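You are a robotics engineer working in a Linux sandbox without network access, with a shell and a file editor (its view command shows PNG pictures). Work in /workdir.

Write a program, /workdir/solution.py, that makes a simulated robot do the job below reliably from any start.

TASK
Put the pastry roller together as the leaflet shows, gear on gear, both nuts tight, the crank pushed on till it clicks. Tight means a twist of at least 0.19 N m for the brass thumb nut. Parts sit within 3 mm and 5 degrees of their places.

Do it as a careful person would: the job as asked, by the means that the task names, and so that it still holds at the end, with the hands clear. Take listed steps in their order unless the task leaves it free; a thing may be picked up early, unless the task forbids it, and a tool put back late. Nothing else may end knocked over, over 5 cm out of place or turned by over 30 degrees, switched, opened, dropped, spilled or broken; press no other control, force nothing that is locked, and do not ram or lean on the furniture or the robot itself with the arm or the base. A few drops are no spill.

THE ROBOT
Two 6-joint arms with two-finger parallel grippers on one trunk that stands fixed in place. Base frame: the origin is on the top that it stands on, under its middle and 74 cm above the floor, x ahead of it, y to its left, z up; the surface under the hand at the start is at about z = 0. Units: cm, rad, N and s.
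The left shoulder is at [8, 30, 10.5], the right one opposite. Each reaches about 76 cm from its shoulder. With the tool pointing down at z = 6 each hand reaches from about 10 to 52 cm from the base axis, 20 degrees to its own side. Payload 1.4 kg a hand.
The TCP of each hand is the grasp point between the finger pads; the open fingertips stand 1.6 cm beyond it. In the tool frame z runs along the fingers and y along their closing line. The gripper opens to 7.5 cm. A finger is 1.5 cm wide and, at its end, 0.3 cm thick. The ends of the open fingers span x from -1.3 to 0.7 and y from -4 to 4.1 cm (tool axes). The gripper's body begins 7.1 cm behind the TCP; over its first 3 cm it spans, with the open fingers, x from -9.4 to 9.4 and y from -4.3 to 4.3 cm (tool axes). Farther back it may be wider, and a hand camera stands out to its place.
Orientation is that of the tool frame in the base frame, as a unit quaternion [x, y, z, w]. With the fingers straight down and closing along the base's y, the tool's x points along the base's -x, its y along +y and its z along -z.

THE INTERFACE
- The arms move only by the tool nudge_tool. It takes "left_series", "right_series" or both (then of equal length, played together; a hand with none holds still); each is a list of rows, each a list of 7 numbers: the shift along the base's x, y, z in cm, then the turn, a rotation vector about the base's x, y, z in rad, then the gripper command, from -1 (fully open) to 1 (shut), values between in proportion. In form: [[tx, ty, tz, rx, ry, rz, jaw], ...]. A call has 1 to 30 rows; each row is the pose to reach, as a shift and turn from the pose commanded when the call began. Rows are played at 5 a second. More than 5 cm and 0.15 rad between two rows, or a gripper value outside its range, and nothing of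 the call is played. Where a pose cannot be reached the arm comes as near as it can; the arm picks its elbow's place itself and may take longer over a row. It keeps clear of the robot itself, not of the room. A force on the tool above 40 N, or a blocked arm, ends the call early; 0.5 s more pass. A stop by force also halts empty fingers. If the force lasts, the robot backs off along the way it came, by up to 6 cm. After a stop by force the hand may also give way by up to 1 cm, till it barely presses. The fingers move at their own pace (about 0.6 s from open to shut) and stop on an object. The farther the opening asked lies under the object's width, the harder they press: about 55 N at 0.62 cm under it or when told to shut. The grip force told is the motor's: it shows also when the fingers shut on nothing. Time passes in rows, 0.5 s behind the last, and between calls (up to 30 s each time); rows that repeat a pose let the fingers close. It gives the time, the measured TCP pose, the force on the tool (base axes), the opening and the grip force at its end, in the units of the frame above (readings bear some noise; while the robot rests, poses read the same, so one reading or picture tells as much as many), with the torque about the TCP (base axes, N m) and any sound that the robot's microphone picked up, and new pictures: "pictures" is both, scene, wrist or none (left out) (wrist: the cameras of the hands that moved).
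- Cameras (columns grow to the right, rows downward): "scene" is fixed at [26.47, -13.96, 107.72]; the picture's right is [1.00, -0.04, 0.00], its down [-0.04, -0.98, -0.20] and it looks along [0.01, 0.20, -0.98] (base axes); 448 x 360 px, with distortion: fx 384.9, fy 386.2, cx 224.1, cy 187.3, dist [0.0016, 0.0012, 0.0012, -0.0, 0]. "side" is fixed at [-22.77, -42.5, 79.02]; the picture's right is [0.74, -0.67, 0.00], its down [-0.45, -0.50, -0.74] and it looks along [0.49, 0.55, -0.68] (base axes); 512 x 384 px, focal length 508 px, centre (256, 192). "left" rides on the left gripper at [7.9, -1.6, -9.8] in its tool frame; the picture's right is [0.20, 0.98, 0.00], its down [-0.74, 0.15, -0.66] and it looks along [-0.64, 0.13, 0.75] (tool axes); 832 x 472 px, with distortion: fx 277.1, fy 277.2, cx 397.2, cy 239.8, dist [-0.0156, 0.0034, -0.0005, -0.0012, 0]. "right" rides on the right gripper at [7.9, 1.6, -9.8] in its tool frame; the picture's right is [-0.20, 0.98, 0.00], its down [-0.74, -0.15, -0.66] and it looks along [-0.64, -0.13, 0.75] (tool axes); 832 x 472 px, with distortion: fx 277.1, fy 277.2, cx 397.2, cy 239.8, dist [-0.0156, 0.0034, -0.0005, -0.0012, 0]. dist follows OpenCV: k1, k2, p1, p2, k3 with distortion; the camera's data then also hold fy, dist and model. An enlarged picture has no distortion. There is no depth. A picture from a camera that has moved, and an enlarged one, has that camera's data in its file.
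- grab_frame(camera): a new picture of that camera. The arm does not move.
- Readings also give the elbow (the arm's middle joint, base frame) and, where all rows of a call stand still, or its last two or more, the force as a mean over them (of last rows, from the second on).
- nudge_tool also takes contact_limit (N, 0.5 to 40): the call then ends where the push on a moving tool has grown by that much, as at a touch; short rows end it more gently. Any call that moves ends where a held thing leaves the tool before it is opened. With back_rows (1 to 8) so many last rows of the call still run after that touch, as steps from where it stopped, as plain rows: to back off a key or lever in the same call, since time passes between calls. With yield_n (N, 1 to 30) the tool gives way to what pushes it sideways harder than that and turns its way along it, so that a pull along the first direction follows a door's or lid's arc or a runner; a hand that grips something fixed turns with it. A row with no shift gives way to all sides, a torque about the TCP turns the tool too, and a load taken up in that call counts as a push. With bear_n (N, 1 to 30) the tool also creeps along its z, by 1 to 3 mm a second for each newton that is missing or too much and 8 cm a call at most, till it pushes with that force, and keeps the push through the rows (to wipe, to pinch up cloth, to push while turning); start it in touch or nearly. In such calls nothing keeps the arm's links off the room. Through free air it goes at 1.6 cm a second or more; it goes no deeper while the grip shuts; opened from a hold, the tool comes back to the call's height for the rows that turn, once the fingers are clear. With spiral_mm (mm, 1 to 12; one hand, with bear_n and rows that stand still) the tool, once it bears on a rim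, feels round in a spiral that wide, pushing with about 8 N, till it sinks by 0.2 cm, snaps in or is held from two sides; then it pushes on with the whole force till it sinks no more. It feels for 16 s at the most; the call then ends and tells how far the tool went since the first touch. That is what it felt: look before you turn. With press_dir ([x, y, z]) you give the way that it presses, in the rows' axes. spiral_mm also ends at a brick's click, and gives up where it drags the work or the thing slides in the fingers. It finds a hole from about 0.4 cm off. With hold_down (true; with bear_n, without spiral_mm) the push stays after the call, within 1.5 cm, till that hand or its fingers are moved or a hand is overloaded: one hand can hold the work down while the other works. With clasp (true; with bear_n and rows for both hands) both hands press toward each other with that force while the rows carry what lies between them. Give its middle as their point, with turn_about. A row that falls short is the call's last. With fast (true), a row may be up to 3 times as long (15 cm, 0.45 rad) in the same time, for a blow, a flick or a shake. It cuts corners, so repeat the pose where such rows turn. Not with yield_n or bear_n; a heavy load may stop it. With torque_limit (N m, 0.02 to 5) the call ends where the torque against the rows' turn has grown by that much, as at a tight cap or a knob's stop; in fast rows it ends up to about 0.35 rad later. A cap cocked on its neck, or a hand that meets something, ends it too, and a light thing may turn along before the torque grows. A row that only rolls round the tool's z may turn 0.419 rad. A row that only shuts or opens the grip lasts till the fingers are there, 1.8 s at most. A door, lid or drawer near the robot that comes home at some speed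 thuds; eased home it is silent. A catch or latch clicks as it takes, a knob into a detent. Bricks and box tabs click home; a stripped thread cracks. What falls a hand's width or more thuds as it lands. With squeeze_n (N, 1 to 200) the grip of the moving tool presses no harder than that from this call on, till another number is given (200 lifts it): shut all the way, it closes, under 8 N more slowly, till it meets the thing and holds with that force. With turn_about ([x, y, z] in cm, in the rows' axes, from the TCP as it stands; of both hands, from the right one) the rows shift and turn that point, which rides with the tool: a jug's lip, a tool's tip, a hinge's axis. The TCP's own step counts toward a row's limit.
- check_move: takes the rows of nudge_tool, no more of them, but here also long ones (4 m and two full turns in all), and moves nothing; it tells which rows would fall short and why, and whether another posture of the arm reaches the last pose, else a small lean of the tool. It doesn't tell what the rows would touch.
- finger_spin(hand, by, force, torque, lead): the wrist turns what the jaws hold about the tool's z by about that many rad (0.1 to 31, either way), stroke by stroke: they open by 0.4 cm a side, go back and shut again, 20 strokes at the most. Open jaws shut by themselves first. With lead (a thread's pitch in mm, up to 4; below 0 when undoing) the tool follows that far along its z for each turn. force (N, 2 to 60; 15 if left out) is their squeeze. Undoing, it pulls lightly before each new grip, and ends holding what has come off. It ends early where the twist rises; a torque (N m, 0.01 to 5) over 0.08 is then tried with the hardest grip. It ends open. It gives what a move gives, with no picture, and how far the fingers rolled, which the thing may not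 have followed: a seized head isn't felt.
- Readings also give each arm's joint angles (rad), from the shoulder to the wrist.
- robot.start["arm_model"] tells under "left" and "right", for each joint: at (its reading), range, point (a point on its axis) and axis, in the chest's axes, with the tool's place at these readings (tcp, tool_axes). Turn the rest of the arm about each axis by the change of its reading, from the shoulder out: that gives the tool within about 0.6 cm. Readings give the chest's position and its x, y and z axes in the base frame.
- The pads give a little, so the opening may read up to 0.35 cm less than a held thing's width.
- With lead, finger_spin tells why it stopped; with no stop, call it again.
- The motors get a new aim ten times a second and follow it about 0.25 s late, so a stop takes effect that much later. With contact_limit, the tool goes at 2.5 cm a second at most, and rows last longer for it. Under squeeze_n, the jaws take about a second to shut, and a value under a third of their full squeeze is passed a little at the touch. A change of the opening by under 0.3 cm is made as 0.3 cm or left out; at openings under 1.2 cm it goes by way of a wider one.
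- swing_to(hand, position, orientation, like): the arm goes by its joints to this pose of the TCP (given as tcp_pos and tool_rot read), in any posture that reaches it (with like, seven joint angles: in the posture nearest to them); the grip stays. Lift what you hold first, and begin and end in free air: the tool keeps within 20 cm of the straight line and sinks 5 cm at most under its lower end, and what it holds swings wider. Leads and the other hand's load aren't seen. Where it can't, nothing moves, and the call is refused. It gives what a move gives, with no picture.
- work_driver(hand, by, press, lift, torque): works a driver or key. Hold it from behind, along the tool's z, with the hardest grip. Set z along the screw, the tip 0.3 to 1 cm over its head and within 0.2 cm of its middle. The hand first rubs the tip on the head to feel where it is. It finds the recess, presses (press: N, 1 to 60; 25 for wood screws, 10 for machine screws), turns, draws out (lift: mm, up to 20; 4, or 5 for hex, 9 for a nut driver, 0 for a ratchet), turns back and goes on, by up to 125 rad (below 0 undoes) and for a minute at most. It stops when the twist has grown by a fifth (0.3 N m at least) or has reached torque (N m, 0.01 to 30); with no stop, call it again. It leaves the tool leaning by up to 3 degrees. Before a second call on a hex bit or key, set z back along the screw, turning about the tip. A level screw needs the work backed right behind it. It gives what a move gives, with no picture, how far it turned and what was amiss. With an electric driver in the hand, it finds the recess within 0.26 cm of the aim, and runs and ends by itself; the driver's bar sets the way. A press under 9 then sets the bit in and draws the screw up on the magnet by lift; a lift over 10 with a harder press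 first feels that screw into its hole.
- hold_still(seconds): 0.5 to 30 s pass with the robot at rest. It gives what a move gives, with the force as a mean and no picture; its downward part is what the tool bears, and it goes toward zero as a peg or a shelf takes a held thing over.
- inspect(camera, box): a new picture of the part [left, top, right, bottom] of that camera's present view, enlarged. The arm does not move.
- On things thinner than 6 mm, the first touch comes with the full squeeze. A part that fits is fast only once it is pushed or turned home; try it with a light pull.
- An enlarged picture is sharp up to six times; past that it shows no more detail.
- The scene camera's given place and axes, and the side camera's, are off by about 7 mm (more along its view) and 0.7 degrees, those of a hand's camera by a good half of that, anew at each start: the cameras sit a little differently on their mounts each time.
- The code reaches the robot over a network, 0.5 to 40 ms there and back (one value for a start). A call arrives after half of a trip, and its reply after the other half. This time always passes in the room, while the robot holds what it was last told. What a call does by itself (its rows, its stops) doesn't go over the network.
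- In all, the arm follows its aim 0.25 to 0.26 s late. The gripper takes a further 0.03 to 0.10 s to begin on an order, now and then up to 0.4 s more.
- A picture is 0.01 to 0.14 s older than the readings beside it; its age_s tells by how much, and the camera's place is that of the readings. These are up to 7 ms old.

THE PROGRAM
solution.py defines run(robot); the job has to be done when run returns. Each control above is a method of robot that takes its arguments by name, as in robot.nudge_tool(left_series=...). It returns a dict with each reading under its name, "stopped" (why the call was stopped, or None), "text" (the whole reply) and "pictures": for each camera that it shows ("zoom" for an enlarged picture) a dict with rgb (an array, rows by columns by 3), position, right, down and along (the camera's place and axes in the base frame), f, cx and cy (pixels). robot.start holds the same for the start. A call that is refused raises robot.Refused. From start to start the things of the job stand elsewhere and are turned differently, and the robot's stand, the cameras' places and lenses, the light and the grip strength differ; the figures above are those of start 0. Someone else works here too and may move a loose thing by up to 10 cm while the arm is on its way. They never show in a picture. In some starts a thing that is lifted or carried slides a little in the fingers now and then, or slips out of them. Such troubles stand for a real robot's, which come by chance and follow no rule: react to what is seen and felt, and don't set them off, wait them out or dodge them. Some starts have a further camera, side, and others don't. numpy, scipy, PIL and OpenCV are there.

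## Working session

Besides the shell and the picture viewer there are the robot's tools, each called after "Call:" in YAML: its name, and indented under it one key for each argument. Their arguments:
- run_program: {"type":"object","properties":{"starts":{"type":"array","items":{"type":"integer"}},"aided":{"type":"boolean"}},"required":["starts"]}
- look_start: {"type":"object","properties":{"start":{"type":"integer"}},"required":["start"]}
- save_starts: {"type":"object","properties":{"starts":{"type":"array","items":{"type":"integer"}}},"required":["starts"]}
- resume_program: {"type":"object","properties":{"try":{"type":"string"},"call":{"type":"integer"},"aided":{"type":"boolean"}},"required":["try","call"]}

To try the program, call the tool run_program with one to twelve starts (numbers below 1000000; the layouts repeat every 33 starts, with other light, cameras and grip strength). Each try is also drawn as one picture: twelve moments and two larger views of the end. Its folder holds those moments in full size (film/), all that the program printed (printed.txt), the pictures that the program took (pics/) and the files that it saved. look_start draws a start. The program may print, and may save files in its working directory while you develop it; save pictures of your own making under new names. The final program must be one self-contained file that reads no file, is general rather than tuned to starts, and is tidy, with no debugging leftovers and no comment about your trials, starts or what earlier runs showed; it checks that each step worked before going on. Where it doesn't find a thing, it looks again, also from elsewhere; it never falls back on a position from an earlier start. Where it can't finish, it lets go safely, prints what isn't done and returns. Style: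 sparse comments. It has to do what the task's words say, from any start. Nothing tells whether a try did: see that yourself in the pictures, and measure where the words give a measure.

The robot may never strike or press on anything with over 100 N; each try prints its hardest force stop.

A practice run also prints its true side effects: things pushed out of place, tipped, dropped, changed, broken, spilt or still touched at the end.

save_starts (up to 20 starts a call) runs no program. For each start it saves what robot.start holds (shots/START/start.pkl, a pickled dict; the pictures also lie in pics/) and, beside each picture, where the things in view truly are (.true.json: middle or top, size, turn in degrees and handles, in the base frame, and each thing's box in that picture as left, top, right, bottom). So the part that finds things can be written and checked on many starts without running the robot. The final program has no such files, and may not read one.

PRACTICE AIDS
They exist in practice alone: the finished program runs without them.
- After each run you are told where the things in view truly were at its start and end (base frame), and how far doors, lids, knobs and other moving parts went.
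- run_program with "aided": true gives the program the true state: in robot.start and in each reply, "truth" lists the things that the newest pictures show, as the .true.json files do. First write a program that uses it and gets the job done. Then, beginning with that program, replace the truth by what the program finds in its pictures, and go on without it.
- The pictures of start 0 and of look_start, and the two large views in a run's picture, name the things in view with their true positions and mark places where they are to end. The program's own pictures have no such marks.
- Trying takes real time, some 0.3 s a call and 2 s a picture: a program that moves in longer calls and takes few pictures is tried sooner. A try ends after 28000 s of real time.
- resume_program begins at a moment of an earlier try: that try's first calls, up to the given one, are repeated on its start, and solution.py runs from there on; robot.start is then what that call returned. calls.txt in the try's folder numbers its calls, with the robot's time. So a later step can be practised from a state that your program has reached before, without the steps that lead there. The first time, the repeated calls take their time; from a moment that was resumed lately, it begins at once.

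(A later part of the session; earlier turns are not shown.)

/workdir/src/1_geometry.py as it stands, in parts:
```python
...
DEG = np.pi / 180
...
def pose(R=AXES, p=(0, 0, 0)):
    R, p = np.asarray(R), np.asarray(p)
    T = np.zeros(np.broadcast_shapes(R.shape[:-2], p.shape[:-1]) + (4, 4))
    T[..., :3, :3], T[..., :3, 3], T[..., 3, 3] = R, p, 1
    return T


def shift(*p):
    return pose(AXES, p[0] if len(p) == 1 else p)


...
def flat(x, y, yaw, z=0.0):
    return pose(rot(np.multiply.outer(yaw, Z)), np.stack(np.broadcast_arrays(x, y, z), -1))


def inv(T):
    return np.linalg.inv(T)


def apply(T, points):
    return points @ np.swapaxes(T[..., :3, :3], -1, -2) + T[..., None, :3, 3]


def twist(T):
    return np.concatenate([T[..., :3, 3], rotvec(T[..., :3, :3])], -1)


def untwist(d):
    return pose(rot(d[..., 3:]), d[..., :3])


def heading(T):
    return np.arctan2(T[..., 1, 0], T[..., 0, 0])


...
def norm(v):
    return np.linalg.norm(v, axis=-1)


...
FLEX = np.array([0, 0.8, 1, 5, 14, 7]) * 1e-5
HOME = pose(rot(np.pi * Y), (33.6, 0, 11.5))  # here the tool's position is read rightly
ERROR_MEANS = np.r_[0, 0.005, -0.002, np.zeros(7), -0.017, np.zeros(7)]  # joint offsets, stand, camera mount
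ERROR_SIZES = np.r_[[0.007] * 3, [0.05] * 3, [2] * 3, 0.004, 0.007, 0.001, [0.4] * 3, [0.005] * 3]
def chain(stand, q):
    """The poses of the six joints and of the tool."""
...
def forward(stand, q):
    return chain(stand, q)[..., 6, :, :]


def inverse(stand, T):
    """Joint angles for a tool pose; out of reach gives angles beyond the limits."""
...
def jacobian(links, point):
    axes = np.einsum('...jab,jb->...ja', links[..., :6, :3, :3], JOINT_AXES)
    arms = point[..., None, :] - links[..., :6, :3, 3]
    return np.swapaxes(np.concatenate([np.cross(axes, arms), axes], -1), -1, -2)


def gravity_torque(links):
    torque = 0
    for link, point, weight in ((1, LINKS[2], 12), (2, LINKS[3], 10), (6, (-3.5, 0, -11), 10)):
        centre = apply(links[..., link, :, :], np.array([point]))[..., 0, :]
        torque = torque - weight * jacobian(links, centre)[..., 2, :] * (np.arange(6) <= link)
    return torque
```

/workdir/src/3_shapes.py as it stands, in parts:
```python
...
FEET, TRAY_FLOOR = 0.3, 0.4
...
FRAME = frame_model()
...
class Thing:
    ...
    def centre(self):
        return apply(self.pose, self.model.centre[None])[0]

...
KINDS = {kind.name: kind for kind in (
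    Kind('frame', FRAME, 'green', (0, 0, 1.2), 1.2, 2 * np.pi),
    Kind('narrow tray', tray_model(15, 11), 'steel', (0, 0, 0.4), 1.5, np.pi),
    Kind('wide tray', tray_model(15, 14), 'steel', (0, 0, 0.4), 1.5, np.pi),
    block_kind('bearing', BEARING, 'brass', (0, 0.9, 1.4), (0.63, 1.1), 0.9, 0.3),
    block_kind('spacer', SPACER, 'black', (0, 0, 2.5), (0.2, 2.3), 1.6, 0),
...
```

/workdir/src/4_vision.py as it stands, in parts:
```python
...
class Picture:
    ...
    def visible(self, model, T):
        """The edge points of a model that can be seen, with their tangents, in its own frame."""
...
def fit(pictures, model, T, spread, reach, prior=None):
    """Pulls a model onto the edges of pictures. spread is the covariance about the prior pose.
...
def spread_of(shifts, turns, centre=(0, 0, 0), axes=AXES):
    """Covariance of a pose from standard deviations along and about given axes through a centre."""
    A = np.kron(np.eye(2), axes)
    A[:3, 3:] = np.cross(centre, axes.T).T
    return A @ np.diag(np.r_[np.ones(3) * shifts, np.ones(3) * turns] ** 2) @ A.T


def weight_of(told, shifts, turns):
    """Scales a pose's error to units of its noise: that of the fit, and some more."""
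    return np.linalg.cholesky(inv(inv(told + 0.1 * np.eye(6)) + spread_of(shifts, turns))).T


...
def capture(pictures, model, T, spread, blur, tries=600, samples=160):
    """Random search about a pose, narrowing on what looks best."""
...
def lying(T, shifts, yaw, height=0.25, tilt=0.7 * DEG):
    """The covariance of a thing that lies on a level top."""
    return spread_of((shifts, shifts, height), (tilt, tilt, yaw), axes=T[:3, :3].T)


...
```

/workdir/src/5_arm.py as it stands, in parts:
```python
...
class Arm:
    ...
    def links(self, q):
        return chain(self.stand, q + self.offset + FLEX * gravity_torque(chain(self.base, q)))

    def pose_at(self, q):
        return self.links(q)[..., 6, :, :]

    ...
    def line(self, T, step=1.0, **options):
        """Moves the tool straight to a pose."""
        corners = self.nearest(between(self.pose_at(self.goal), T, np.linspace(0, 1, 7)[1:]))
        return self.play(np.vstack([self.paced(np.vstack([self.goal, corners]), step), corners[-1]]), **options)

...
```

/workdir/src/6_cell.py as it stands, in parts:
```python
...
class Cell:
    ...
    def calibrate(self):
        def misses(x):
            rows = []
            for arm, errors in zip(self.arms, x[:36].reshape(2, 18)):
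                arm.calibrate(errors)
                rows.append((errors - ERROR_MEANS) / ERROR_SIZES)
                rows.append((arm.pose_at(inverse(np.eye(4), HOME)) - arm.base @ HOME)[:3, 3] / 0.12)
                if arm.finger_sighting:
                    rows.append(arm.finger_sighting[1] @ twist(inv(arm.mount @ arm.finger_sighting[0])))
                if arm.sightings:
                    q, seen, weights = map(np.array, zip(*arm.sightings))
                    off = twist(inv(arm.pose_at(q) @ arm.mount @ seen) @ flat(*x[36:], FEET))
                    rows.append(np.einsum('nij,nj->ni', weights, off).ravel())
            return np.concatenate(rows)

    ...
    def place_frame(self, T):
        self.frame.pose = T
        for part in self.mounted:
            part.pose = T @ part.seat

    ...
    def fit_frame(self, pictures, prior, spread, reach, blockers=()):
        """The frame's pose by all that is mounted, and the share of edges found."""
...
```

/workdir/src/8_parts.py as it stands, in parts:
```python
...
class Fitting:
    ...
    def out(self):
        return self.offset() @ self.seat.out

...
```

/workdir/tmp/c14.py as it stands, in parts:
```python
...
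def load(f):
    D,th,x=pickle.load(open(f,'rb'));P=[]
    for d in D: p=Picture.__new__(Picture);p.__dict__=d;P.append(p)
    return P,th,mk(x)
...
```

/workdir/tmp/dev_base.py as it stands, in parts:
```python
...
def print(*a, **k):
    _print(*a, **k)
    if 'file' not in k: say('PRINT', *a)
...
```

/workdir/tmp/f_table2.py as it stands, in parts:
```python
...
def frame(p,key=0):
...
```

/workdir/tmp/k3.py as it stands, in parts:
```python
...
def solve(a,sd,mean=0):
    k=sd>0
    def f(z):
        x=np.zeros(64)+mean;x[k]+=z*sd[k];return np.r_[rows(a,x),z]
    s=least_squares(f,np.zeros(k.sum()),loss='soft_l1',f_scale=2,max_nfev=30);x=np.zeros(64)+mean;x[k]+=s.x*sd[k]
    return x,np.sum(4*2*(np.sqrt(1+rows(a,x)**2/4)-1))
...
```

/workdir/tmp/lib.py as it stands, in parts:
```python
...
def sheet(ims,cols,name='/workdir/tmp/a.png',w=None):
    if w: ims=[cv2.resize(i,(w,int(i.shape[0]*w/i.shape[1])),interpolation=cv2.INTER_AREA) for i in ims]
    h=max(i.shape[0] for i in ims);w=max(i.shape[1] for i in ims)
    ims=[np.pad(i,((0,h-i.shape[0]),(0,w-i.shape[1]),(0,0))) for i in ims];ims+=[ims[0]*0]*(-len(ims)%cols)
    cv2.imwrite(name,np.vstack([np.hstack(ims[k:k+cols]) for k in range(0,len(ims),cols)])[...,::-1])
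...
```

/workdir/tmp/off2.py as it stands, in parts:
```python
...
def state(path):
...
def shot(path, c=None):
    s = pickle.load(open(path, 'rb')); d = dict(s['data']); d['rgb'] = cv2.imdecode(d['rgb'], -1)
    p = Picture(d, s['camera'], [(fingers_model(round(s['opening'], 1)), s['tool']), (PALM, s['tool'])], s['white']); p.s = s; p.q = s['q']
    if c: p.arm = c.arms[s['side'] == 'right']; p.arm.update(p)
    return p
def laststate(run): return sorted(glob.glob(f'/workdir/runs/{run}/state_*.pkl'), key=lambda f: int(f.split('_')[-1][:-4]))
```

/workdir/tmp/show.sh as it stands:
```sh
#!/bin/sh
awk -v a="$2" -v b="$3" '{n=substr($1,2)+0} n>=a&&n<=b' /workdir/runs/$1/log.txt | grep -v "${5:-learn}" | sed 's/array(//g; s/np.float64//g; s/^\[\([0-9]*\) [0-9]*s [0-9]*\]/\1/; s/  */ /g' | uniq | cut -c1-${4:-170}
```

Call:
resume_program:
  try: "039_start193"
  call: 674

```text
start 193: the program ran to its end; ended at 2168 s after 249 calls; force stops 0; side effects: none; picture: runs/041_start193/film.png
truly, at the start (base frame, cm): dough roller frame middle [27.5, 10.0, 7.8], turned -139.0 degrees; brass bearing middle [24.0, 43.4, 1.3], turned -90.0 degrees; brass bearing middle [30.8, 43.4, 1.3], turned -90.0 degrees; spacer block middle [24.0, 37.0, 2.3], turned -90.0 degrees; spacer block middle [30.8, 37.0, 2.3], turned -90.0 degrees; pressure block middle [24.0, 30.6, 1.1], turned -90.0 degrees; pressure block middle [30.8, 30.6, 1.1], turned -90.0 degrees; long-axle roller middle [32.5, -20.5, 2.3], turned 179.0 degrees; short-axle roller middle [25.5, -19.3, 2.3], turned -179.0 degrees; feed table middle [39.9, -10.2, 4.0], turned 74.0 degrees; cheek cap middle [41.5, 43.6, 1.0], turned -90.0 degrees; cheek cap middle [41.5, 37.8, 1.0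], turned -90.0 degrees; crank middle [42.2, -28.0, 1.5], turned 0.0 degrees; brass thumb nut middle [38.0, 31.0, 1.2], turned -90.0 degrees; brass thumb nut middle [44.5, 31.0, 1.2], turned -90.0 degrees; grey tray middle [34.5, 37.0, 0.6], turned -90.0 degrees
truly, at the end (base frame, cm): dough roller frame middle [18.5, 2.9, 7.8], turned 10.0 degrees; brass bearing middle [26.5, 6.4, 7.1], turned -170.0 degrees; brass bearing middle [9.8, 3.5, 7.1], turned -170.0 degrees; spacer block middle [26.5, 6.4, 9.9], turned -170.0 degrees; spacer block middle [9.8, 3.5, 9.9], turned -170.0 degrees; pressure block middle [26.6, 6.4, 12.5], turned -170.0 degrees; pressure block middle [9.8, 3.4, 12.5], turned -170.0 degrees; long-axle roller middle [18.9, 5.1, 7.4], turned 100.0 degrees; short-axle roller middle [17.5, 4.9, 11.2], turned -80.0 degrees; feed table middle [19.2, -1.0, 5.3], turned 10.0 degrees; cheek cap middle [26.6, 6.4, 13.8], turned -170.0 degrees; cheek cap middle [9.8, 3.5, 13.8], turned -170.0 degrees; crank middle [42.2, -28.0, 1.5], turned 0.0 degrees; brass thumb nut middle [9.4, 5.9, 15.1], turned -152.0 degrees; brass thumb nut middle [26.1, 8.9, 15.1], turned -140.0 degrees; yellow t-shirt middle [21.2, -50.0, 2.2], its own corners (two of the hem, then the upper outer ends) [[16.1, -52.3, 0.3], [21.6, -49.4, 0.2], [24.4, -56.2, 0.1], [16.8, -38.5, 0.1]], the middle of its top edge [25.7, -46.5, 0.2], 22% lying open
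```

```bash
cd /workdir && cat > tmp/t30.py <<'EOF'
exec(open('/workdir/tmp/off2.py').read())
def say(*a): pass
c=state('/workdir/runs/039_start193/state_674.pkl'); F=flat(18.6,2.92,10*DEG,FEET); out=[]
crank=[p for p in c.parts if p.kind.name=='crank'][0]; C=crank.pose.copy()
lines=[l for l in open('/workdir/runs/041_start193/log.txt') if 'POST' in l]
for l in lines[int(sys.argv[1])::2]:
    n=int(l.split('POST')[1].split()[0]); p=shot('/workdir/runs/041_start193/shots/%04d.pkl'%n,c); a=p.arm; best=(None,-1)
    if 'crank' in l:
        for sh in (0,1,2):
            G=shift(sh,0,0)@C; sp=lying(G,0.7,1*DEG,0.3,0.7*DEG)
            T,_,fo=fit([p],crank.model,capture([p],crank.model,G,sp,0.5,200),sp,0.3)
            if fo>best[1]: best=T,fo
        ref,m=C,crank.model
    else:
        for sh in (0,1.5):
            G=shift(sh,0,0)@F; c.place_frame(G)
            T,fo=c.fit_frame([p],G,lying(F,1.0,2*DEG,0.5,1.5*DEG),0.7)
            if fo>best[1]: best=T,fo
        ref,m=F,FRAME
    T,fo=best; out.append((n,'crank' in l,p.q,(apply(ref,m.centre[None])-apply(T,m.centre[None]))[0],fo,l))
pickle.dump(out,open('/workdir/tmp/far%s.pkl'%sys.argv[1],'wb'))
EOF
(OMP_NUM_THREADS=1 python tmp/t30.py 0 & OMP_NUM_THREADS=1 python tmp/t30.py 1; wait)
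cat > tmp/t31.py <<'EOF'
exec(open('/workdir/tmp/off2.py').read())
c=state('/workdir/runs/039_start193/state_674.pkl'); a=c.arms[1]
D=pickle.load(open('/workdir/tmp/far0.pkl','rb'))+pickle.load(open('/workdir/tmp/far1.pkl','rb'))
D=[d for d in D if d[4]>0.33]
if __name__=='__main__':
  for n,k,q,e,fo,l in sorted(D,key=lambda d:d[3][0])[:60]:
    L=a.links(q); print(int(k),q.round(2)[:5],'r',norm(L[3,:2,3]-a.stand[:2,3]).round(0),L[6,:3,3].round(0),e.round(1))
  print(len(D),sorted(d[3][0].round(2) for d in D)[60:])
EOF
OMP_NUM_THREADS=1 python tmp/t31.py | sed 's/np.float64//g'
```

```text
1 [ 1.15 -0.57  0.94  0.89 -1.24] r 12.0 [ 29. -20.  13.] [-2.3  0.4  0.3]
1 [ 1.14 -0.16  0.71  1.22 -1.12] r 22.0 [ 28. -20.  10.] [-1.7  0.6  0.1]
1 [ 0.18  0.65 -0.78  1.37 -0.34] r 41.0 [ 54. -32.  18.] [-1.7  0.2  0.3]
1 [ 1.06 -0.09  0.89 -0.09 -1.23] r 21.0 [ 37. -15.  16.] [-1.6  0.1  0.2]
0 [ 0.4  -0.24  0.95  1.03  1.26] r 18.0 [16. -9. 17.] [-1.5  0.3  0.2]
0 [ 0.84  0.76 -0.74  1.26  0.86] r 45.0 [34. 13. 14.] [-1.4  0.2  0. ]
1 [ 1.23 -0.02  0.72  0.84 -1.1 ] r 24.0 [ 31. -17.  13.] [-1.4  0.2  0.3]
1 [-0.76 -0.21  0.81  1.14  1.15] r 20.0 [ 30. -31.   9.] [-1.4  0.3 -0.2]
1 [ 0.68  0.14  0.51  0.88 -1.27] r 29.0 [ 37. -27.  11.] [-1.3  0.3  0.2]
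1 [ 0.09  0.61 -0.51  1.2   0.61] r 42.0 [ 49. -15.  16.] [-1.3  0.2  0.3]
0 [ 1.57 -0.6   0.64  1.22 -0.46] r 12.0 [ 12. -14.  13.] [-1.3  0.1 -0. ]
1 [-0.16  0.53 -0.56  1.31  0.21] r 40.0 [ 53. -38.  15.] [-1.2 -0.1  0.2]
0 [ 0.76  0.47 -0.56  1.31  1.21] r 37.0 [24.  7. 30.] [-1.2  0.1  0. ]
0 [ 0.75 -0.09  0.23  1.33  1.16] r 24.0 [15. -6. 22.] [-1.1  0.3  0.2]
0 [ 0.58  0.69 -0.46  0.94  0.74] r 44.0 [42.  8. 15.] [-1.   0.1  0. ]
0 [ 0.82  0.67 -0.86  1.29  0.33] r 41.0 [35. 11. 20.] [-1.  0. -0.]
1 [ 0.75  0.17  0.65 -0.02 -1.25] r 27.0 [ 44. -21.  14.] [-0.9  0.2  0.2]
1 [ 0.14  0.46 -0.53  1.31 -0.23] r 38.0 [ 52. -24.  17.] [-0.9  0.2  0.2]
0 [ 0.99 -0.58  0.45  1.25  0.17] r 11.0 [ 13. -12.  19.] [-0.8  0.3  0.2]
0 [0.19 0.58 0.   1.17 1.02] r 40.0 [40. -8. 12.] [-0.8  0.1 -0.2]
1 [ 0.65 -0.46  0.7   0.55 -1.04] r 15.0 [ 35. -30.  21.] [-0.8  0.1  0.1]
0 [ 1.49 -0.49  0.2   1.03 -0.45] r 11.0 [21. -9. 28.] [-0.8  0.2 -0. ]
1 [ 0.59 -0.58  0.87  0.71 -0.77] r 12.0 [ 31. -26.  10.] [-0.6  0.1  0. ]
0 [ 1.41 -0.59  0.55  0.67 -0.75] r 11.0 [ 25. -11.  24.] [-0.5  0.1 -0. ]
1 [ 0.98 -0.27  0.74  1.15 -0.67] r 19.0 [ 29. -25.  12.] [-0.5  0.1 -0. ]
1 [ 0.09  0.45 -0.25  1.1  -0.4 ] r 38.0 [ 48. -35.  12.] [-0.5  0.   0.1]
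1 [-0.7  -0.26  0.79  0.94  1.  ] r 19.0 [ 35. -31.  15.] [-0.5  0.2 -0.3]
0 [ 1.57 -0.44  0.51  1.09  0.15] r 16.0 [ 10. -10.  14.] [-0.5 -0.1 -0.1]
0 [ 0.86 -0.42  0.87  0.99  0.55] r 16.0 [  9. -12.   9.] [-0.5  0.1  0.1]
0 [ 1.16 -0.38  0.16  0.93  0.73] r 14.0 [ 8. -4. 28.] [-0.4  0.   0.2]
0 [ 0.78 -0.4   0.53  1.23  0.7 ] r 16.0 [ 17. -12.  14.] [-0.4  0.1  0.2]
0 [ 1.22 -0.35  0.5   0.22 -0.24] r 18.0 [29.  3. 26.] [-0.4  0.1 -0.1]
0 [ 0.45  0.38 -0.06  0.64  1.07] r 37.0 [45.  1. 16.] [-0.3  0.1  0. ]
0 [ 1.4  -0.18 -0.14  1.03  0.02] r 18.0 [10.  3. 30.] [-0.3 -0.1 -0. ]
0 [ 0.88  0.13 -0.33  1.19  0.99] r 28.0 [17.  3. 32.] [-0.3  0.1  0.1]
1 [-0.76  0.09  0.27  0.98  0.94] r 30.0 [ 39. -44.  12.] [-0.3  0.  -0.3]
0 [ 1.41  0.26 -0.44  0.98 -0.15] r 32.0 [23. 13. 27.] [-0.3 -0.1 -0. ]
0 [ 0.97 -0.2  -0.16  1.31  0.54] r 17.0 [17. -6. 28.] [-0.3  0.   0.2]
1 [-0.46  0.38 -0.3   1.32  0.4 ] r 37.0 [ 46. -37.  17.] [-0.2  0.   0. ]
1 [-0.49  0.5  -0.29  1.14  1.18] r 40.0 [ 49. -34.  22.] [-0.2  0.2  0. ]
0 [-0.27  0.1   0.79  1.24  0.98] r 25.0 [ 29. -19.  11.] [-0.2  0.2 -0.5]
0 [ 1.3  -0.15 -0.15  1.15 -0.61] r 19.0 [27. -7. 31.] [-0.2 -0.   0. ]
0 [ 1.03  0.02 -0.42  1.33 -0.03] r 23.0 [23.  1. 30.] [-0.2  0.1  0.1]
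0 [ 1.37  0.11 -0.2   0.74  0.38] r 29.0 [ 8. 13. 28.] [-0.2 -0.1 -0. ]
0 [ 1.49 -0.24  0.26  0.64 -0.39] r 20.0 [14.  8. 25.] [-0.2 -0.1 -0.1]
1 [-0.43 -0.1   0.45  0.89  0.59] r 24.0 [ 37. -37.  10.] [-0.2 -0.1 -0.3]
0 [ 1.54 -0.16  0.47  0.33 -0.8 ] r 23.0 [25.  3. 23.] [-0.2 -0.1 -0.1]
0 [ 1.29 -0.2   0.25  1.19  0.08] r 21.0 [19. -6. 17.] [-0.2 -0.1  0.1]
1 [ 0.51  0.1   0.25  0.56 -0.51] r 29.0 [ 45. -16.  12.] [-0.2  0.1  0.1]
1 [ 0.7   0.05  0.62  0.5  -0.69] r 26.0 [ 41. -21.   9.] [-0.2  0.1  0.3]
0 [ 0.91 -0.45  0.48  0.3   0.87] r 15.0 [14.  1. 30.] [-0.2  0.1  0.1]
1 [-0.11 -0.13  0.13  1.09  0.01] r 23.0 [ 37. -36.  18.] [-0.2 -0.  -0.1]
0 [ 1.01 -0.11  0.26  1.31  0.26] r 24.0 [15. -4. 16.] [-0.2  0.   0.1]
1 [-0.07  0.21 -0.04  0.8   0.79] r 33.0 [ 47. -19.  21.] [-0.1  0.   0.1]
0 [ 0.96  0.16 -0.51  1.33  0.29] r 27.0 [30.  1. 28.] [-0.1  0.   0.1]
1 [ 0.55 -0.24  0.8   0.26 -0.78] r 19.0 [ 41. -21.   9.] [-0.1  0.  -0. ]
1 [-0.46  0.33  0.17  0.68  1.22] r 35.0 [ 47. -31.  16.] [-0.1 -0.  -0.1]
0 [ 1.27  0.52 -1.04  1.38  0.  ] r 34.0 [27. 14. 30.] [-0.1 -0.2 -0.1]
1 [-0.41 -0.38  0.77  0.84  0.38] r 17.0 [ 32. -29.  10.] [-0.1 -0.  -0.3]
1 [-0.52 -0.31  0.99 -0.1   1.03] r 17.0 [ 43. -36.  12.] [-0.1 -0.  -0.3]
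120 [(-0.12), (-0.12), (-0.12), (-0.12), (-0.12), (-0.11), (-0.11), (-0.11), (-0.11), (-0.1), (-0.1), (-0.1), (-0.1), (-0.1), (-0.1), (-0.1), (-0.09), (-0.09), (-0.09), (-0.08), (-0.07), (-0.07), (-0.07), (-0.06), (-0.06), (-0.05), (-0.05), (-0.05), (-0.05), (-0.04), (-0.04), (-0.04), (-0.03), (-0.03), (-0.03), (-0.03), (-0.02), (-0.02), (-0.01), (-0.01), (-0.01), (-0.0), (0.01), (0.01), (0.01), (0.01), (0.02), (0.02), (0.03), (0.04), (0.04), (0.05), (0.05), (0.08), (0.09), (0.09), (0.1), (0.12), (0.16), (0.16)]
```

```bash
cd /workdir && cat > tmp/t32.py <<'EOF'
exec(open('/workdir/tmp/t31.py').read().split("if __name__")[0])
import matplotlib; matplotlib.use('Agg')
EOF
python -c "import matplotlib" 2>&1; cat > tmp/t32.py <<'EOF'
exec(open('/workdir/tmp/t31.py').read().split("if __name__")[0])
q=np.array([d[2] for d in D]); e=np.array([d[3] for d in D]); d=a.errors[6:9]
keep=1+e@d/(d@d)
def dq(q):
    L=chain(a.base,q); J=jacobian(L,L[:,6,:3,3]); return np.linalg.solve(J,np.r_[d,0,0,0][None,:,None])[...,0]
full=inverse(a.base,shift(d)@forward(a.base,q))-q
act=inverse(a.base,shift(d+e)@forward(a.base,q))-q
qt=q+act+a.offset
X={'max lin':np.abs(dq(q)).max(1),'norm lin':norm(dq(q)),'max lin at act':np.abs(dq(q+act)).max(1),'max lin at true':np.abs(dq(qt)).max(1),'max act':np.abs(act).max(1),'norm act':norm(act),'max act+off':np.abs(act+a.offset).max(1),'norm lin at act':norm(dq(q+act))}
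ims=[]
for k,x in X.items():
    im=np.full((360,460,3),255,np.uint8); cv2.putText(im,k,(200,14),0,.5,(255,0,0))
    for g in np.arange(0,1.01,.1): cv2.line(im,(int(g*450),0),(int(g*450),360),(220,220,220)); cv2.line(im,(0,int(340-g*300)),(460,int(340-g*300)),(220,220,220))
    for u,v,dd in zip(x,keep,D): cv2.circle(im,(int(min(u,1)*450),int(340-v*300)),2,(255*dd[1],0,0),-1)
    ims.append(im)
sheet(ims,4)
EOF
OMP_NUM_THREADS=1 python tmp/t32.py
```

```text
Traceback (most recent call last):
  File "<string>", line 1, in <module>
    import matplotlib
ModuleNotFoundError: No module named 'matplotlib'
```

View /workdir/tmp/a.png

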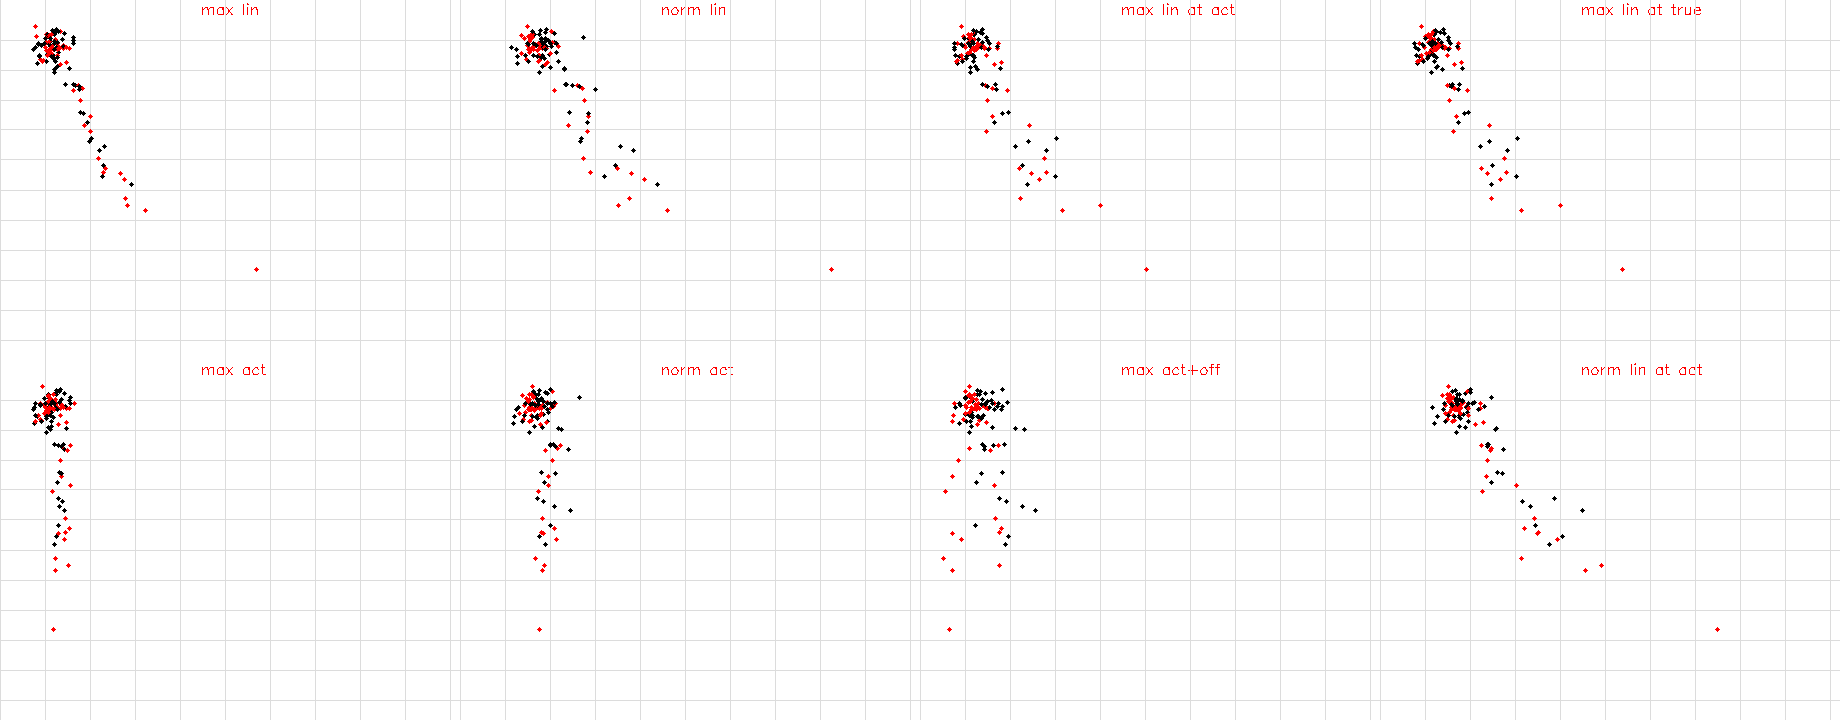

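```bash
cd /workdir && cat > tmp/t33.py <<'EOF'
exec(open('/workdir/tmp/t31.py').read().split("if __name__")[0])
q=np.array([d[2] for d in D]); e=np.array([d[3] for d in D]); isc=np.array([d[1] for d in D])
F=flat(18.6,2.92,10*DEG,FEET); crank=[p for p in c.parts if p.kind.name=='crank'][0]
ref=np.where(isc[:,None],crank.centre,apply(F,FRAME.centre[None])[0])
seen=apply(inv(a.pose_at(q)@a.mount),(ref-e)[:,None])
flex=FLEX*gravity_torque(chain(a.base,q))
def lin(q,d):
    L=chain(a.base,q); return np.linalg.solve(jacobian(L,L[:,6,:3,3]),np.r_[d,0,0,0][None,:,None])[...,0]
def capped(dq,cap): return np.minimum(1,cap/np.abs(dq).max(1))[:,None]
def model(kind,x):
    off,d,tilt,cap=x[:6],x[6:9],a.base@untwist(np.r_[0,0,0,x[9:12]]),x[18]
    if kind=='now': return shift(d)@forward(tilt,q+off+flex)
    if kind=='A': return shift(capped(lin(q,d),cap)*d)@forward(tilt,q+off+flex)
    if kind=='A+': return shift(capped(lin(q+off,d),cap)*d)@forward(tilt,q+off+flex)
    if kind=='B': s=lin(q,d); return forward(tilt,q+off+flex+s*capped(s,cap))
    if kind=='B+': s=lin(q+off+flex,d); return forward(tilt,q+off+flex+s*capped(s,cap))
    if kind=='Bt':
        s=0
        for _ in range(6): s=lin(q+off+flex+s,d); s=s*capped(s,cap)
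        return forward(tilt,q+off+flex+s)
    if kind=='Bm':
        s=0
        for _ in range(6): s=lin(q+s,d); s=s*capped(s,cap)
        return forward(tilt,q+off+flex+s)
    if kind=='C': s=inverse(a.base,shift(d)@forward(a.base,q))-q; return forward(tilt,q+off+flex+s*capped(s,cap))
    if kind=='C+': s=inverse(a.base,shift(d)@forward(a.base,q+off))-q-off; return forward(tilt,q+off+flex+s*capped(s,cap))
for kind in 'now A A+ B B+ Bt Bm C C+'.split():
    def res(x): return apply(model(kind,x)@a.given_mount@untwist(x[12:18]),seen)[:,0]-ref-np.where(isc[:,None],x[19:22],x[22:25])
    def f(x): return np.r_[res(x).ravel()/0.08,(x[:18]-ERROR_MEANS)/ERROR_SIZES,(x[12:18]-a.errors[12:18])/([.05]*3+[.004]*3),(x[18]-.14)/.03,x[19:]/0.2]
    x=least_squares(f,np.r_[a.errors,.14,np.zeros(6)],loss='soft_l1',x_scale='jac').x
    r=norm(res(x)); print(kind,np.percentile(r,[50,90,97,100]).round(3),(x[:6]/DEG).round(1),x[6:9],(x[9:12]/DEG).round(2),x[18].round(3),x[19:].round(2))
EOF
OMP_NUM_THREADS=1 python tmp/t33.py; grep -n "\.stand\b" src/*.py | cut -c1-170
```

```text
now [0.227 0.955 1.387 2.26 ] [ 0.3 -0.3 -0.2  7.2  0.5  2.9] [ 2.917 -0.391 -0.833] [ 0.13 -1.    0.  ] 0.14 [ 0.05 -0.01  0.24 -0.07  0.01 -0.21]
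A [0.166 0.29  0.34  0.411] [ 0.2 -0.3  0.   7.1  0.5  3. ] [ 3.12  -0.344 -0.351] [-0.03 -0.59  0.  ] 0.152 [0.17 0.05 0.43 0.11 0.06 0.05]
A+ [0.173 0.288 0.334 0.428] [ 0.1 -0.2 -0.   7.1  0.5  3. ] [ 3.078 -0.296 -0.296] [-0.05 -0.62  0.01] 0.153 [0.14 0.03 0.48 0.12 0.09 0.09]
B [0.103 0.208 0.238 0.353] [ 0.1 -0.3  0.4  7.   0.3  3. ] [ 3.094 -0.385 -0.277] [-0.06 -0.35  0.  ] 0.152 [-0.08 -0.11  0.1  -0.09 -0.08  0.06]
B+ [0.17  0.313 0.405 0.447] [ 0.  -0.3 -0.2  7.1  0.7  3. ] [ 2.764 -0.36  -0.301] [-0.08  0.12  0.  ] 0.135 [-0.09 -0.04  0.13 -0.04 -0.05  0.1 ]
Bt [0.2   0.327 0.426 0.497] [-0.  -0.4  0.2  6.9  0.5  3. ] [ 2.708 -0.415 -0.742] [ 0.13 -0.66 -0.  ] 0.127 [-0.2  -0.16  0.16 -0.15  0.07 -0.21]
Bm [0.192 0.323 0.421 0.589] [-0.1 -0.3  0.4  6.9  0.2  3. ] [ 2.453 -0.381 -0.609] [ 0.12 -0.76 -0.  ] 0.109 [-0.62 -0.25  0.09 -0.53  0.09 -0.19]
C [0.149 0.266 0.383 0.433] [-0.  -0.1  0.4  6.9  0.2  3. ] [ 2.828 -0.432 -0.591] [ 0.11 -0.88 -0.  ] 0.134 [-0.3  -0.24  0.04 -0.28 -0.01 -0.21]
C+ [0.178 0.292 0.382 0.47 ] [ 0.  -0.2  0.1  7.   0.5  3. ] [ 2.813 -0.39  -0.591] [ 0.09 -0.63  0.  ] 0.136 [-0.11 -0.1   0.16 -0.09  0.01 -0.14]
src/5_arm.py:44:        self.stand, self.mount = self.base @ untwist(errors[6:12]), self.given_mount @ untwist(errors[12:])
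src/5_arm.py:54:        return chain(self.stand, q + self.offset + FLEX * gravity_torque(chain(self.base, q)))
src/5_arm.py:60:        q = inverse(self.stand, T) - self.offset
src/5_arm.py:95:        rest = other.body(other.parked if planning else other.q) + [(ARM_LINKS[0], other.stand)]
src/5_arm.py:97:        own, spare = [(ARM_LINKS[0], self.stand), (TRUNK, np.eye(4))], 1.5 * self.cell.caution
src/6_cell.py:160:        return min(self.arms, key=lambda arm: norm(arm.stand[:2, 3] - point[:2]))
src/7_frame.py:18:        np.abs(norm(apply(T, STUDS)[:, :2] - arm.stand[:2, 3]) - 26.5).max() < slack for arm in cell.arms)
src/7_frame.py:26:                   + [(ARM_LINKS[0], arm.stand) for arm in cell.arms]], 0).reshape(180, 360)
src/7_frame.py:27:    stands = np.array([arm.stand[:2, 3] for arm in cell.arms])
```

```bash
cd /workdir && cat > tmp/t34.py <<'EOF'
exec(open('/workdir/tmp/t33.py').read().split("def model")[0])
qh=inverse(np.eye(4),HOME)[None]
def model(x,q,o):
    off,d,tilt,cap=x[:6],x[6:9],a.base@untwist(np.r_[0,0,0,x[9:12]]),x[18]
    L=chain(a.base,q); J=jacobian(L,L[:,6,:3,3])*np.array([.01]*3+[1]*3)[:,None]
    lam=x[25]**2*('l' in o)
    s=(np.swapaxes(J,1,2)@np.linalg.solve(J@np.swapaxes(J,1,2)+lam*np.eye(6),np.r_[d*.01,0,0,0][None,:,None]))[...,0]
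    fl=FLEX*(1+x[26:32]*('f' in o))*gravity_torque(L)
    return forward(tilt,q+off+fl+s*capped(s,cap))
for o in ('','h','l','f','lf','lfh','t','th'):
    def res(x): return apply(model(x,q,o)@a.given_mount@untwist(x[12:18]),seen)[:,0]-ref-np.where(isc[:,None],x[19:22],x[22:25])
    def home(x): return (model(x,qh,o)-a.base@HOME)[0,:3,3]
    def f(x): return np.r_[res(x).ravel()/0.08,(x[:18]-ERROR_MEANS)/ERROR_SIZES,(x[12:18]-a.errors[12:18])/([.05]*3+[.004]*3),(x[18]-.14)/.03,x[19:25]/0.2,x[25]/.1,x[26:]/.5,home(x)/.03*('h' in o),x[9:12]*1e5*('t' in o)]
    x=least_squares(f,np.r_[a.errors,.14,np.zeros(6),.02,np.zeros(6)],loss='soft_l1',x_scale='jac').x
    r=norm(res(x)); print(o,np.percentile(r,[50,90,97,100]).round(3),(x[:6]/DEG).round(1),x[6:9],(x[9:12]/DEG).round(2),x[18].round(3),x[19:].round(2),home(x))
print(crank.pose[:3,3],crank.centre)
EOF
OMP_NUM_THREADS=1 python tmp/t34.py; grep -n "tcp_pos" -m2 runs/039_start193/*.txt | head; python - <<'EOF'
import pickle,glob
for s in (0,1,2,28):
    try:
        d=pickle.load(open(f'/workdir/shots/{s}/start.pkl','rb')); print(s,d['left_tcp_pos'],d['right_tcp_pos'],d['right_joint angles'],d['chest position'])
    except Exception as e: print(e)
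EOF
```

```text
 [0.103 0.208 0.238 0.353] [ 0.1 -0.3  0.4  7.   0.3  3. ] [ 3.094 -0.385 -0.277] [-0.06 -0.35  0.  ] 0.152 [-0.08 -0.11  0.1  -0.09 -0.08  0.06  0.    0.    0.    0.    0.    0.    0.  ] [-0.608  0.08   0.278]
h [0.104 0.207 0.243 0.354] [ 0.1 -0.3  0.4  7.   0.3  3. ] [ 3.203 -0.407 -0.292] [0.04 0.09 0.  ] 0.161 [ 0.04 -0.16 -0.19  0.11 -0.13  0.02  0.    0.    0.    0.    0.    0.    0.  ] [-0.376  0.006 -0.003]
l [0.104 0.208 0.237 0.358] [ 0.1 -0.3  0.4  7.   0.3  3. ] [ 3.11  -0.387 -0.276] [-0.06 -0.36  0.  ] 0.152 [-0.07 -0.1   0.1  -0.08 -0.08  0.06  0.01  0.    0.    0.    0.    0.    0.  ] [-0.604  0.083  0.278]
f [0.101 0.193 0.225 0.331] [ 0.1 -0.2  0.4  6.9  0.3  3. ] [ 3.085 -0.385 -0.244] [-0.06 -0.32  0.  ] 0.152 [-0.04 -0.11  0.1  -0.07 -0.05  0.07 -0.    0.   -0.29 -0.34  0.36 -0.17  0.13] [-0.574  0.084  0.284]
lf [0.1   0.192 0.223 0.336] [ 0.1 -0.2  0.4  6.9  0.3  3. ] [ 3.1   -0.388 -0.244] [-0.06 -0.34  0.  ] 0.152 [-0.03 -0.1   0.1  -0.06 -0.05  0.06  0.01  0.   -0.29 -0.35  0.36 -0.17  0.12] [-0.57   0.085  0.284]
lfh [0.102 0.185 0.233 0.341] [ 0.1 -0.2  0.4  6.9  0.3  3. ] [ 3.216 -0.41  -0.265] [0.04 0.12 0.  ] 0.161 [ 0.1  -0.16 -0.19  0.14 -0.1   0.02  0.01  0.   -0.38 -0.39  0.38 -0.19  0.14] [-0.321  0.006 -0.003]
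t [0.103 0.209 0.239 0.354] [ 0.1 -0.3  0.4  7.   0.3  3. ] [ 3.087 -0.386 -0.271] [-0. -0.  0.] 0.152 [-0.07 -0.09 -0.11 -0.06 -0.08  0.03  0.    0.    0.    0.    0.    0.    0.  ] [-0.547  0.083  0.094]
th [0.102 0.207 0.241 0.356] [ 0.1 -0.3  0.4  7.   0.3  3. ] [ 3.215 -0.405 -0.304] [0. 0. 0.] 0.161 [ 0.05 -0.17 -0.17  0.11 -0.13 -0.01  0.    0.    0.    0.    0.    0.    0.  ] [-0.372  0.006  0.006]
[ 39.966 -24.551   1.546] [ 42.153 -28.083   1.517]
0 [39.59, 29.47, 11.23] [39.59, -29.48, 11.9] [0.01, 0.461, 0.0, 1.288, 1.431, 1.564, 0.01] [0.01, -0.01, 10.5]
1 [39.67, 29.49, 11.27] [39.69, -29.46, 11.87] [0.009, 0.461, 0.0, 1.286, 1.429, 1.562, 0.01] [-0.0, 0.0, 10.5]
2 [39.72, 29.45, 11.13] [39.73, -29.54, 11.89] [0.009, 0.461, 0.0, 1.286, 1.428, 1.564, 0.012] [-0.0, -0.0, 10.49]
28 [39.49, 29.51, 10.65] [39.76, -29.43, 12.96] [0.01, 0.426, 0.0, 1.288, 1.421, 1.56, 0.007] [0.02, -0.0, 10.5]
```

```bash
cd /workdir && ls shots | tr '\n' ' '; ls shots/28/pics | head; python -c "
import json;t=json.load(open('/workdir/shots/28/pics/000_scene.true.json'));t=t if isinstance(t,list) else t['things'];print([x for x in t if 'frame' in x['name']])" | cut -c1-400; cat > tmp/t35.py <<'EOF'
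exec(open('/workdir/tmp/off2.py').read())
def say(*a): pass
runs='039_start193 038_start160 038_start172 036_start135 035_start152 036_start171 035_start139 035_start156 039_start179 039_start182 039_start178 039_start181 039_start174 039_start183 035_start137 039_start180'.split()
for r in runs[int(sys.argv[1])::2]:
    sts=laststate(r); nums=[int(f.split('_')[-1][:-4]) for f in sts]; out=[]; cur=None
    log=open(f'/workdir/runs/{r}/log.txt').read().split('\n')
    first=[int(l[1:].split()[0]) for l in log if 'saved SEAT 0' in l][0]; last=[int(l[1:].split()[0]) for l in log if 'saved SEAT 11' in l][0]
    for f in sorted(glob.glob(f'/workdir/runs/{r}/shots/*')):
        n=int(f[-8:-4])
        if nums[0]<n<=first or n>last+15: continue
        k=max(0,np.searchsorted(nums,n)-1)
        if cur!=k: c=state(sts[k]); cur=k; F=c.frame.pose.copy()
        p=shot(f,c); G=F if n<=nums[0] else p.s['things'][0][1]; c.place_frame(G)
        if p.s['held']: p.hand=p.hand+[(KINDS[p.s['held'][0]].model,p.s['tool']@p.s['held'][1])]
        P=p.visible(c.assembly,G)[0]
        if len(P)<300: continue
        T,told,fo=fit([p],c.assembly,G,spread_of(0.5,1.5*DEG),0.6)
        if fo>0.38: out.append((n,n<=nums[0],p.arm.side,p.q,inv(p.camera)@T,weight_of(told,0.04,0.12*DEG),P.mean(0),fo,p.s['held']))
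    pickle.dump(out,open(f'/workdir/tmp/sight_{r}.pkl','wb')); print(r,len(out),sum(o[1] for o in out),flush=True)
EOF
(OMP_NUM_THREADS=1 python tmp/t35.py 0 & OMP_NUM_THREADS=1 python tmp/t35.py 1; wait)
```

```text
0 1 10 11 12 13 14 15 16 17 18 19 2 20 21 22 23 24 25 26 27 28 29 3 30 31 32 33 34 35 4 5 6 7 8 9 000_left.json
000_left.png
000_left.true.json
000_right.json
000_right.png
000_right.true.json
000_scene.json
000_scene.png
000_scene.true.json
000_side.json
[{'name': 'dough roller frame', 'centre': [27.5, 10.0, 7.8], 'size': [21.0, 14.0, 15.6], 'yaw': -139.0, 'tilt': 0, 'foot_top_z': [0.0, 15.6], 'box': [189, 135, 279, 228]}]
039_start193 39 15
038_start160 41 13
036_start135 40 16
036_start171 43 17
038_start172 105 15
035_start156 42 15
035_start152 46 18
039_start182 50 17
035_start139 43 18
039_start181 44 15
039_start179 44 17
039_start183 43 20
039_start178 40 15
039_start180 37 14
039_start174 41 14
035_start137 49 15
```

```bash
cd /workdir && cat > tmp/t36.py <<'EOF'
exec(open('/workdir/tmp/off2.py').read())
import json
qh=inverse(np.eye(4),HOME)[None]
R=[]
for f in sorted(glob.glob('/workdir/tmp/sight_*.pkl')):
    r=f.split('sight_')[1][:-4]; st=pickle.load(open(laststate(r)[0],'rb')); S=pickle.load(open(f,'rb'))
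    t=json.load(open(f'/workdir/shots/{int(r[9:])%33}/pics/000_scene.true.json'));t=t if isinstance(t,list) else t['things'];t=[x for x in t if 'frame' in x['name']]
    R.append((r,st['arms'],S,t and t[0],st['frame']['pose']))
def lin(L,d): return np.linalg.solve(jacobian(L,L[:,6,:3,3]),np.r_[d,0,0,0][None,:,None])[...,0]
def model(kind,base,x,q,flexes=FLEX,cap=.15):
    L=chain(base,q); tilt=base@untwist(np.r_[0,0,0,x[9:12]]); t=q+x[:6]+flexes*gravity_torque(L)
    if kind=='now': return shift(x[6:9])@forward(tilt,t)
    s=lin(L,x[6:9]); return forward(tilt,t+s*np.minimum(1,cap/(np.abs(s).max(1)+1e-9))[:,None])
def home(kind,x,flexes=FLEX):
    I=np.eye(4)
    if kind in('now','Be'): return (model('now',I,x,qh,flexes)-HOME)[0,:3,3]
    L=chain(I,qh); return (jacobian(L,L[:,6,:3,3])[0]@(x[:6]+flexes*gravity_torque(L)[0]))[:3]+x[6:9]+np.cross(x[9:12],HOME[:3,3])
def calib(kind,arms,S,F,means,sizes,hs=0.12,hm=0,flexes=FLEX,most=6):
    data=[[np.array(v) for v in zip(*[(s[3],s[4],s[5]) for s in S if s[1] and s[2]==side][:most])] for side in('left','right')]
    def f(x):
        rows=[]
        for a,e,(q,seen,w) in zip(arms,x[:36].reshape(2,18),data):
            rows+=[(e-means)/sizes,(home(kind,e,flexes)-hm)/hs,(e[12:]-a['errors'][12:])/([.06]*3+[.005]*3)]
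            off=twist(inv(model(kind,a['base'],e,q,flexes)@a['given_mount']@untwist(e[12:])@seen)@flat(*x[36:],FEET))
            rows.append(np.einsum('nij,nj->ni',w,off).ravel())
        return np.concatenate(rows)
    r=least_squares(f,np.r_[arms[0]['errors'],arms[1]['errors'],F[:2,3],heading(F)],loss='cauchy',f_scale=2,x_scale='jac',max_nfev=15)
    return r.x,r.cost
def test(kind,arms,S,x,flexes=FLEX):
    L=[s for s in S if not s[1]]; T=[]
    for s in L:
        i=int(s[2]=='right'); e=x[18*i:18*i+18]; a=arms[i]
        T.append(model(kind,a['base'],e,s[3][None],flexes)[0]@a['given_mount']@untwist(e[12:])@s[4])
    P=np.array([s[6] for s in L]); W=apply(np.array(T),P[:,None])[:,0]
    r=least_squares(lambda y:(apply(flat(*y,FEET),P)-W).ravel(),np.r_[T[0][:2,3],heading(T[0])],loss='soft_l1',f_scale=.1)
    return r.fun.reshape(-1,3)
def report(name,kind,means=ERROR_MEANS,sizes=ERROR_SIZES,verbose=False,**o):
    E,A,C,XS=[],[],[],[]
    for r,arms,S,t,F in R:
        x,cost=calib(kind,arms,S,F,means,sizes,**o); e=test(kind,arms,S,x,o.get('flexes',FLEX)); E.append(e); C.append(cost); XS+=[x[:18],x[18:36]]
        if t: A.append(x[36:38]-t['centre'][:2])
    a=np.vstack(E); print(name,'cost',round(sum(C)),'test',np.percentile(norm(a),[50,90,99]).round(3),'mean z',a[:,2].mean().round(2),'abs',np.mean(A,0).round(2),np.std(A,0).round(2),'\n   per run',np.array([np.median(norm(e)) for e in E]).round(2),'\n   mean',np.mean(XS,0)[:12],'\n   sd',np.std(XS,0)[:12],'home',np.mean([home(kind,x,o.get('flexes',FLEX)) for x in XS],0),np.std([home(kind,x,o.get('flexes',FLEX)) for x in XS],0),flush=True)
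if __name__=='__main__':
    m0=ERROR_MEANS.copy(); m0[10]=0
    if sys.argv[1]=='0':
        print([r[0][4:] for r in R]); report('now','now'); report('Be','Be')
    else: report('Bl','Bl'); report('Bl tilt0','Bl',m0)
EOF
(OMP_NUM_THREADS=1 python tmp/t36.py 0 > tmp/o0.txt 2>&1 &  OMP_NUM_THREADS=1 python tmp/t36.py 1 > tmp/o1.txt 2>&1; wait); cat tmp/o0.txt tmp/o1.txt
```

```text
['start137', 'start139', 'start152', 'start156', 'start135', 'start171', 'start160', 'start172', 'start174', 'start178', 'start179', 'start180', 'start181', 'start182', 'start183', 'start193']
now cost 463 test [0.095 0.198 0.406] mean z 0.01 abs [ 0.06 -0.02] [0.08 0.04] 
   per run [0.07 0.13 0.08 0.09 0.09 0.07 0.08 0.13 0.09 0.11 0.1  0.07 0.1  0.09 0.07 0.09] 
   mean [-0.     0.005  0.     0.015  0.005  0.009  0.636 -0.118 -0.151  0.    -0.016 -0.   ] 
   sd [0.007 0.005 0.007 0.057 0.025 0.037 1.453 0.278 0.233 0.004 0.007 0.   ] home [-0.002  0.001  0.037] [0.03  0.056 0.06 ]
Be cost 476 test [0.09  0.193 0.387] mean z 0.01 abs [-0.   -0.01] [0.06 0.04] 
   per run [0.07 0.13 0.09 0.1  0.07 0.07 0.08 0.11 0.09 0.1  0.1  0.07 0.11 0.09 0.07 0.08] 
   mean [-0.001  0.006 -0.     0.017  0.005  0.009  0.65  -0.092 -0.17   0.    -0.018 -0.   ] 
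   sd [0.007 0.007 0.007 0.058 0.025 0.037 1.452 0.261 0.24  0.004 0.008 0.   ] home [-0.026  0.002  0.055] [0.07  0.06  0.078]
Bl cost 465 test [0.089 0.192 0.396] mean z 0.01 abs [-0.01 -0.01] [0.1  0.03] 
   per run [0.07 0.12 0.09 0.1  0.07 0.07 0.08 0.11 0.09 0.1  0.1  0.07 0.11 0.09 0.07 0.08] 
   mean [-0.001  0.005 -0.     0.017  0.005  0.009  0.651 -0.075 -0.171  0.    -0.018 -0.   ] 
   sd [0.008 0.007 0.006 0.058 0.025 0.037 1.437 0.258 0.245 0.003 0.008 0.   ] home [-0.039  0.003  0.019] [0.101 0.064 0.055]
Bl tilt0 cost 514 test [0.089 0.192 0.385] mean z 0.0 abs [ 0.01 -0.02] [0.06 0.05] 
   per run [0.07 0.13 0.09 0.1  0.07 0.07 0.08 0.11 0.09 0.1  0.1  0.07 0.11 0.09 0.07 0.08] 
   mean [-0.001  0.005 -0.     0.017  0.005  0.009  0.652 -0.092 -0.158  0.    -0.017 -0.   ] 
   sd [0.007 0.007 0.007 0.058 0.025 0.037 1.454 0.264 0.238 0.003 0.008 0.   ] home [-0.03   0.001  0.019] [0.076 0.064 0.052]
```

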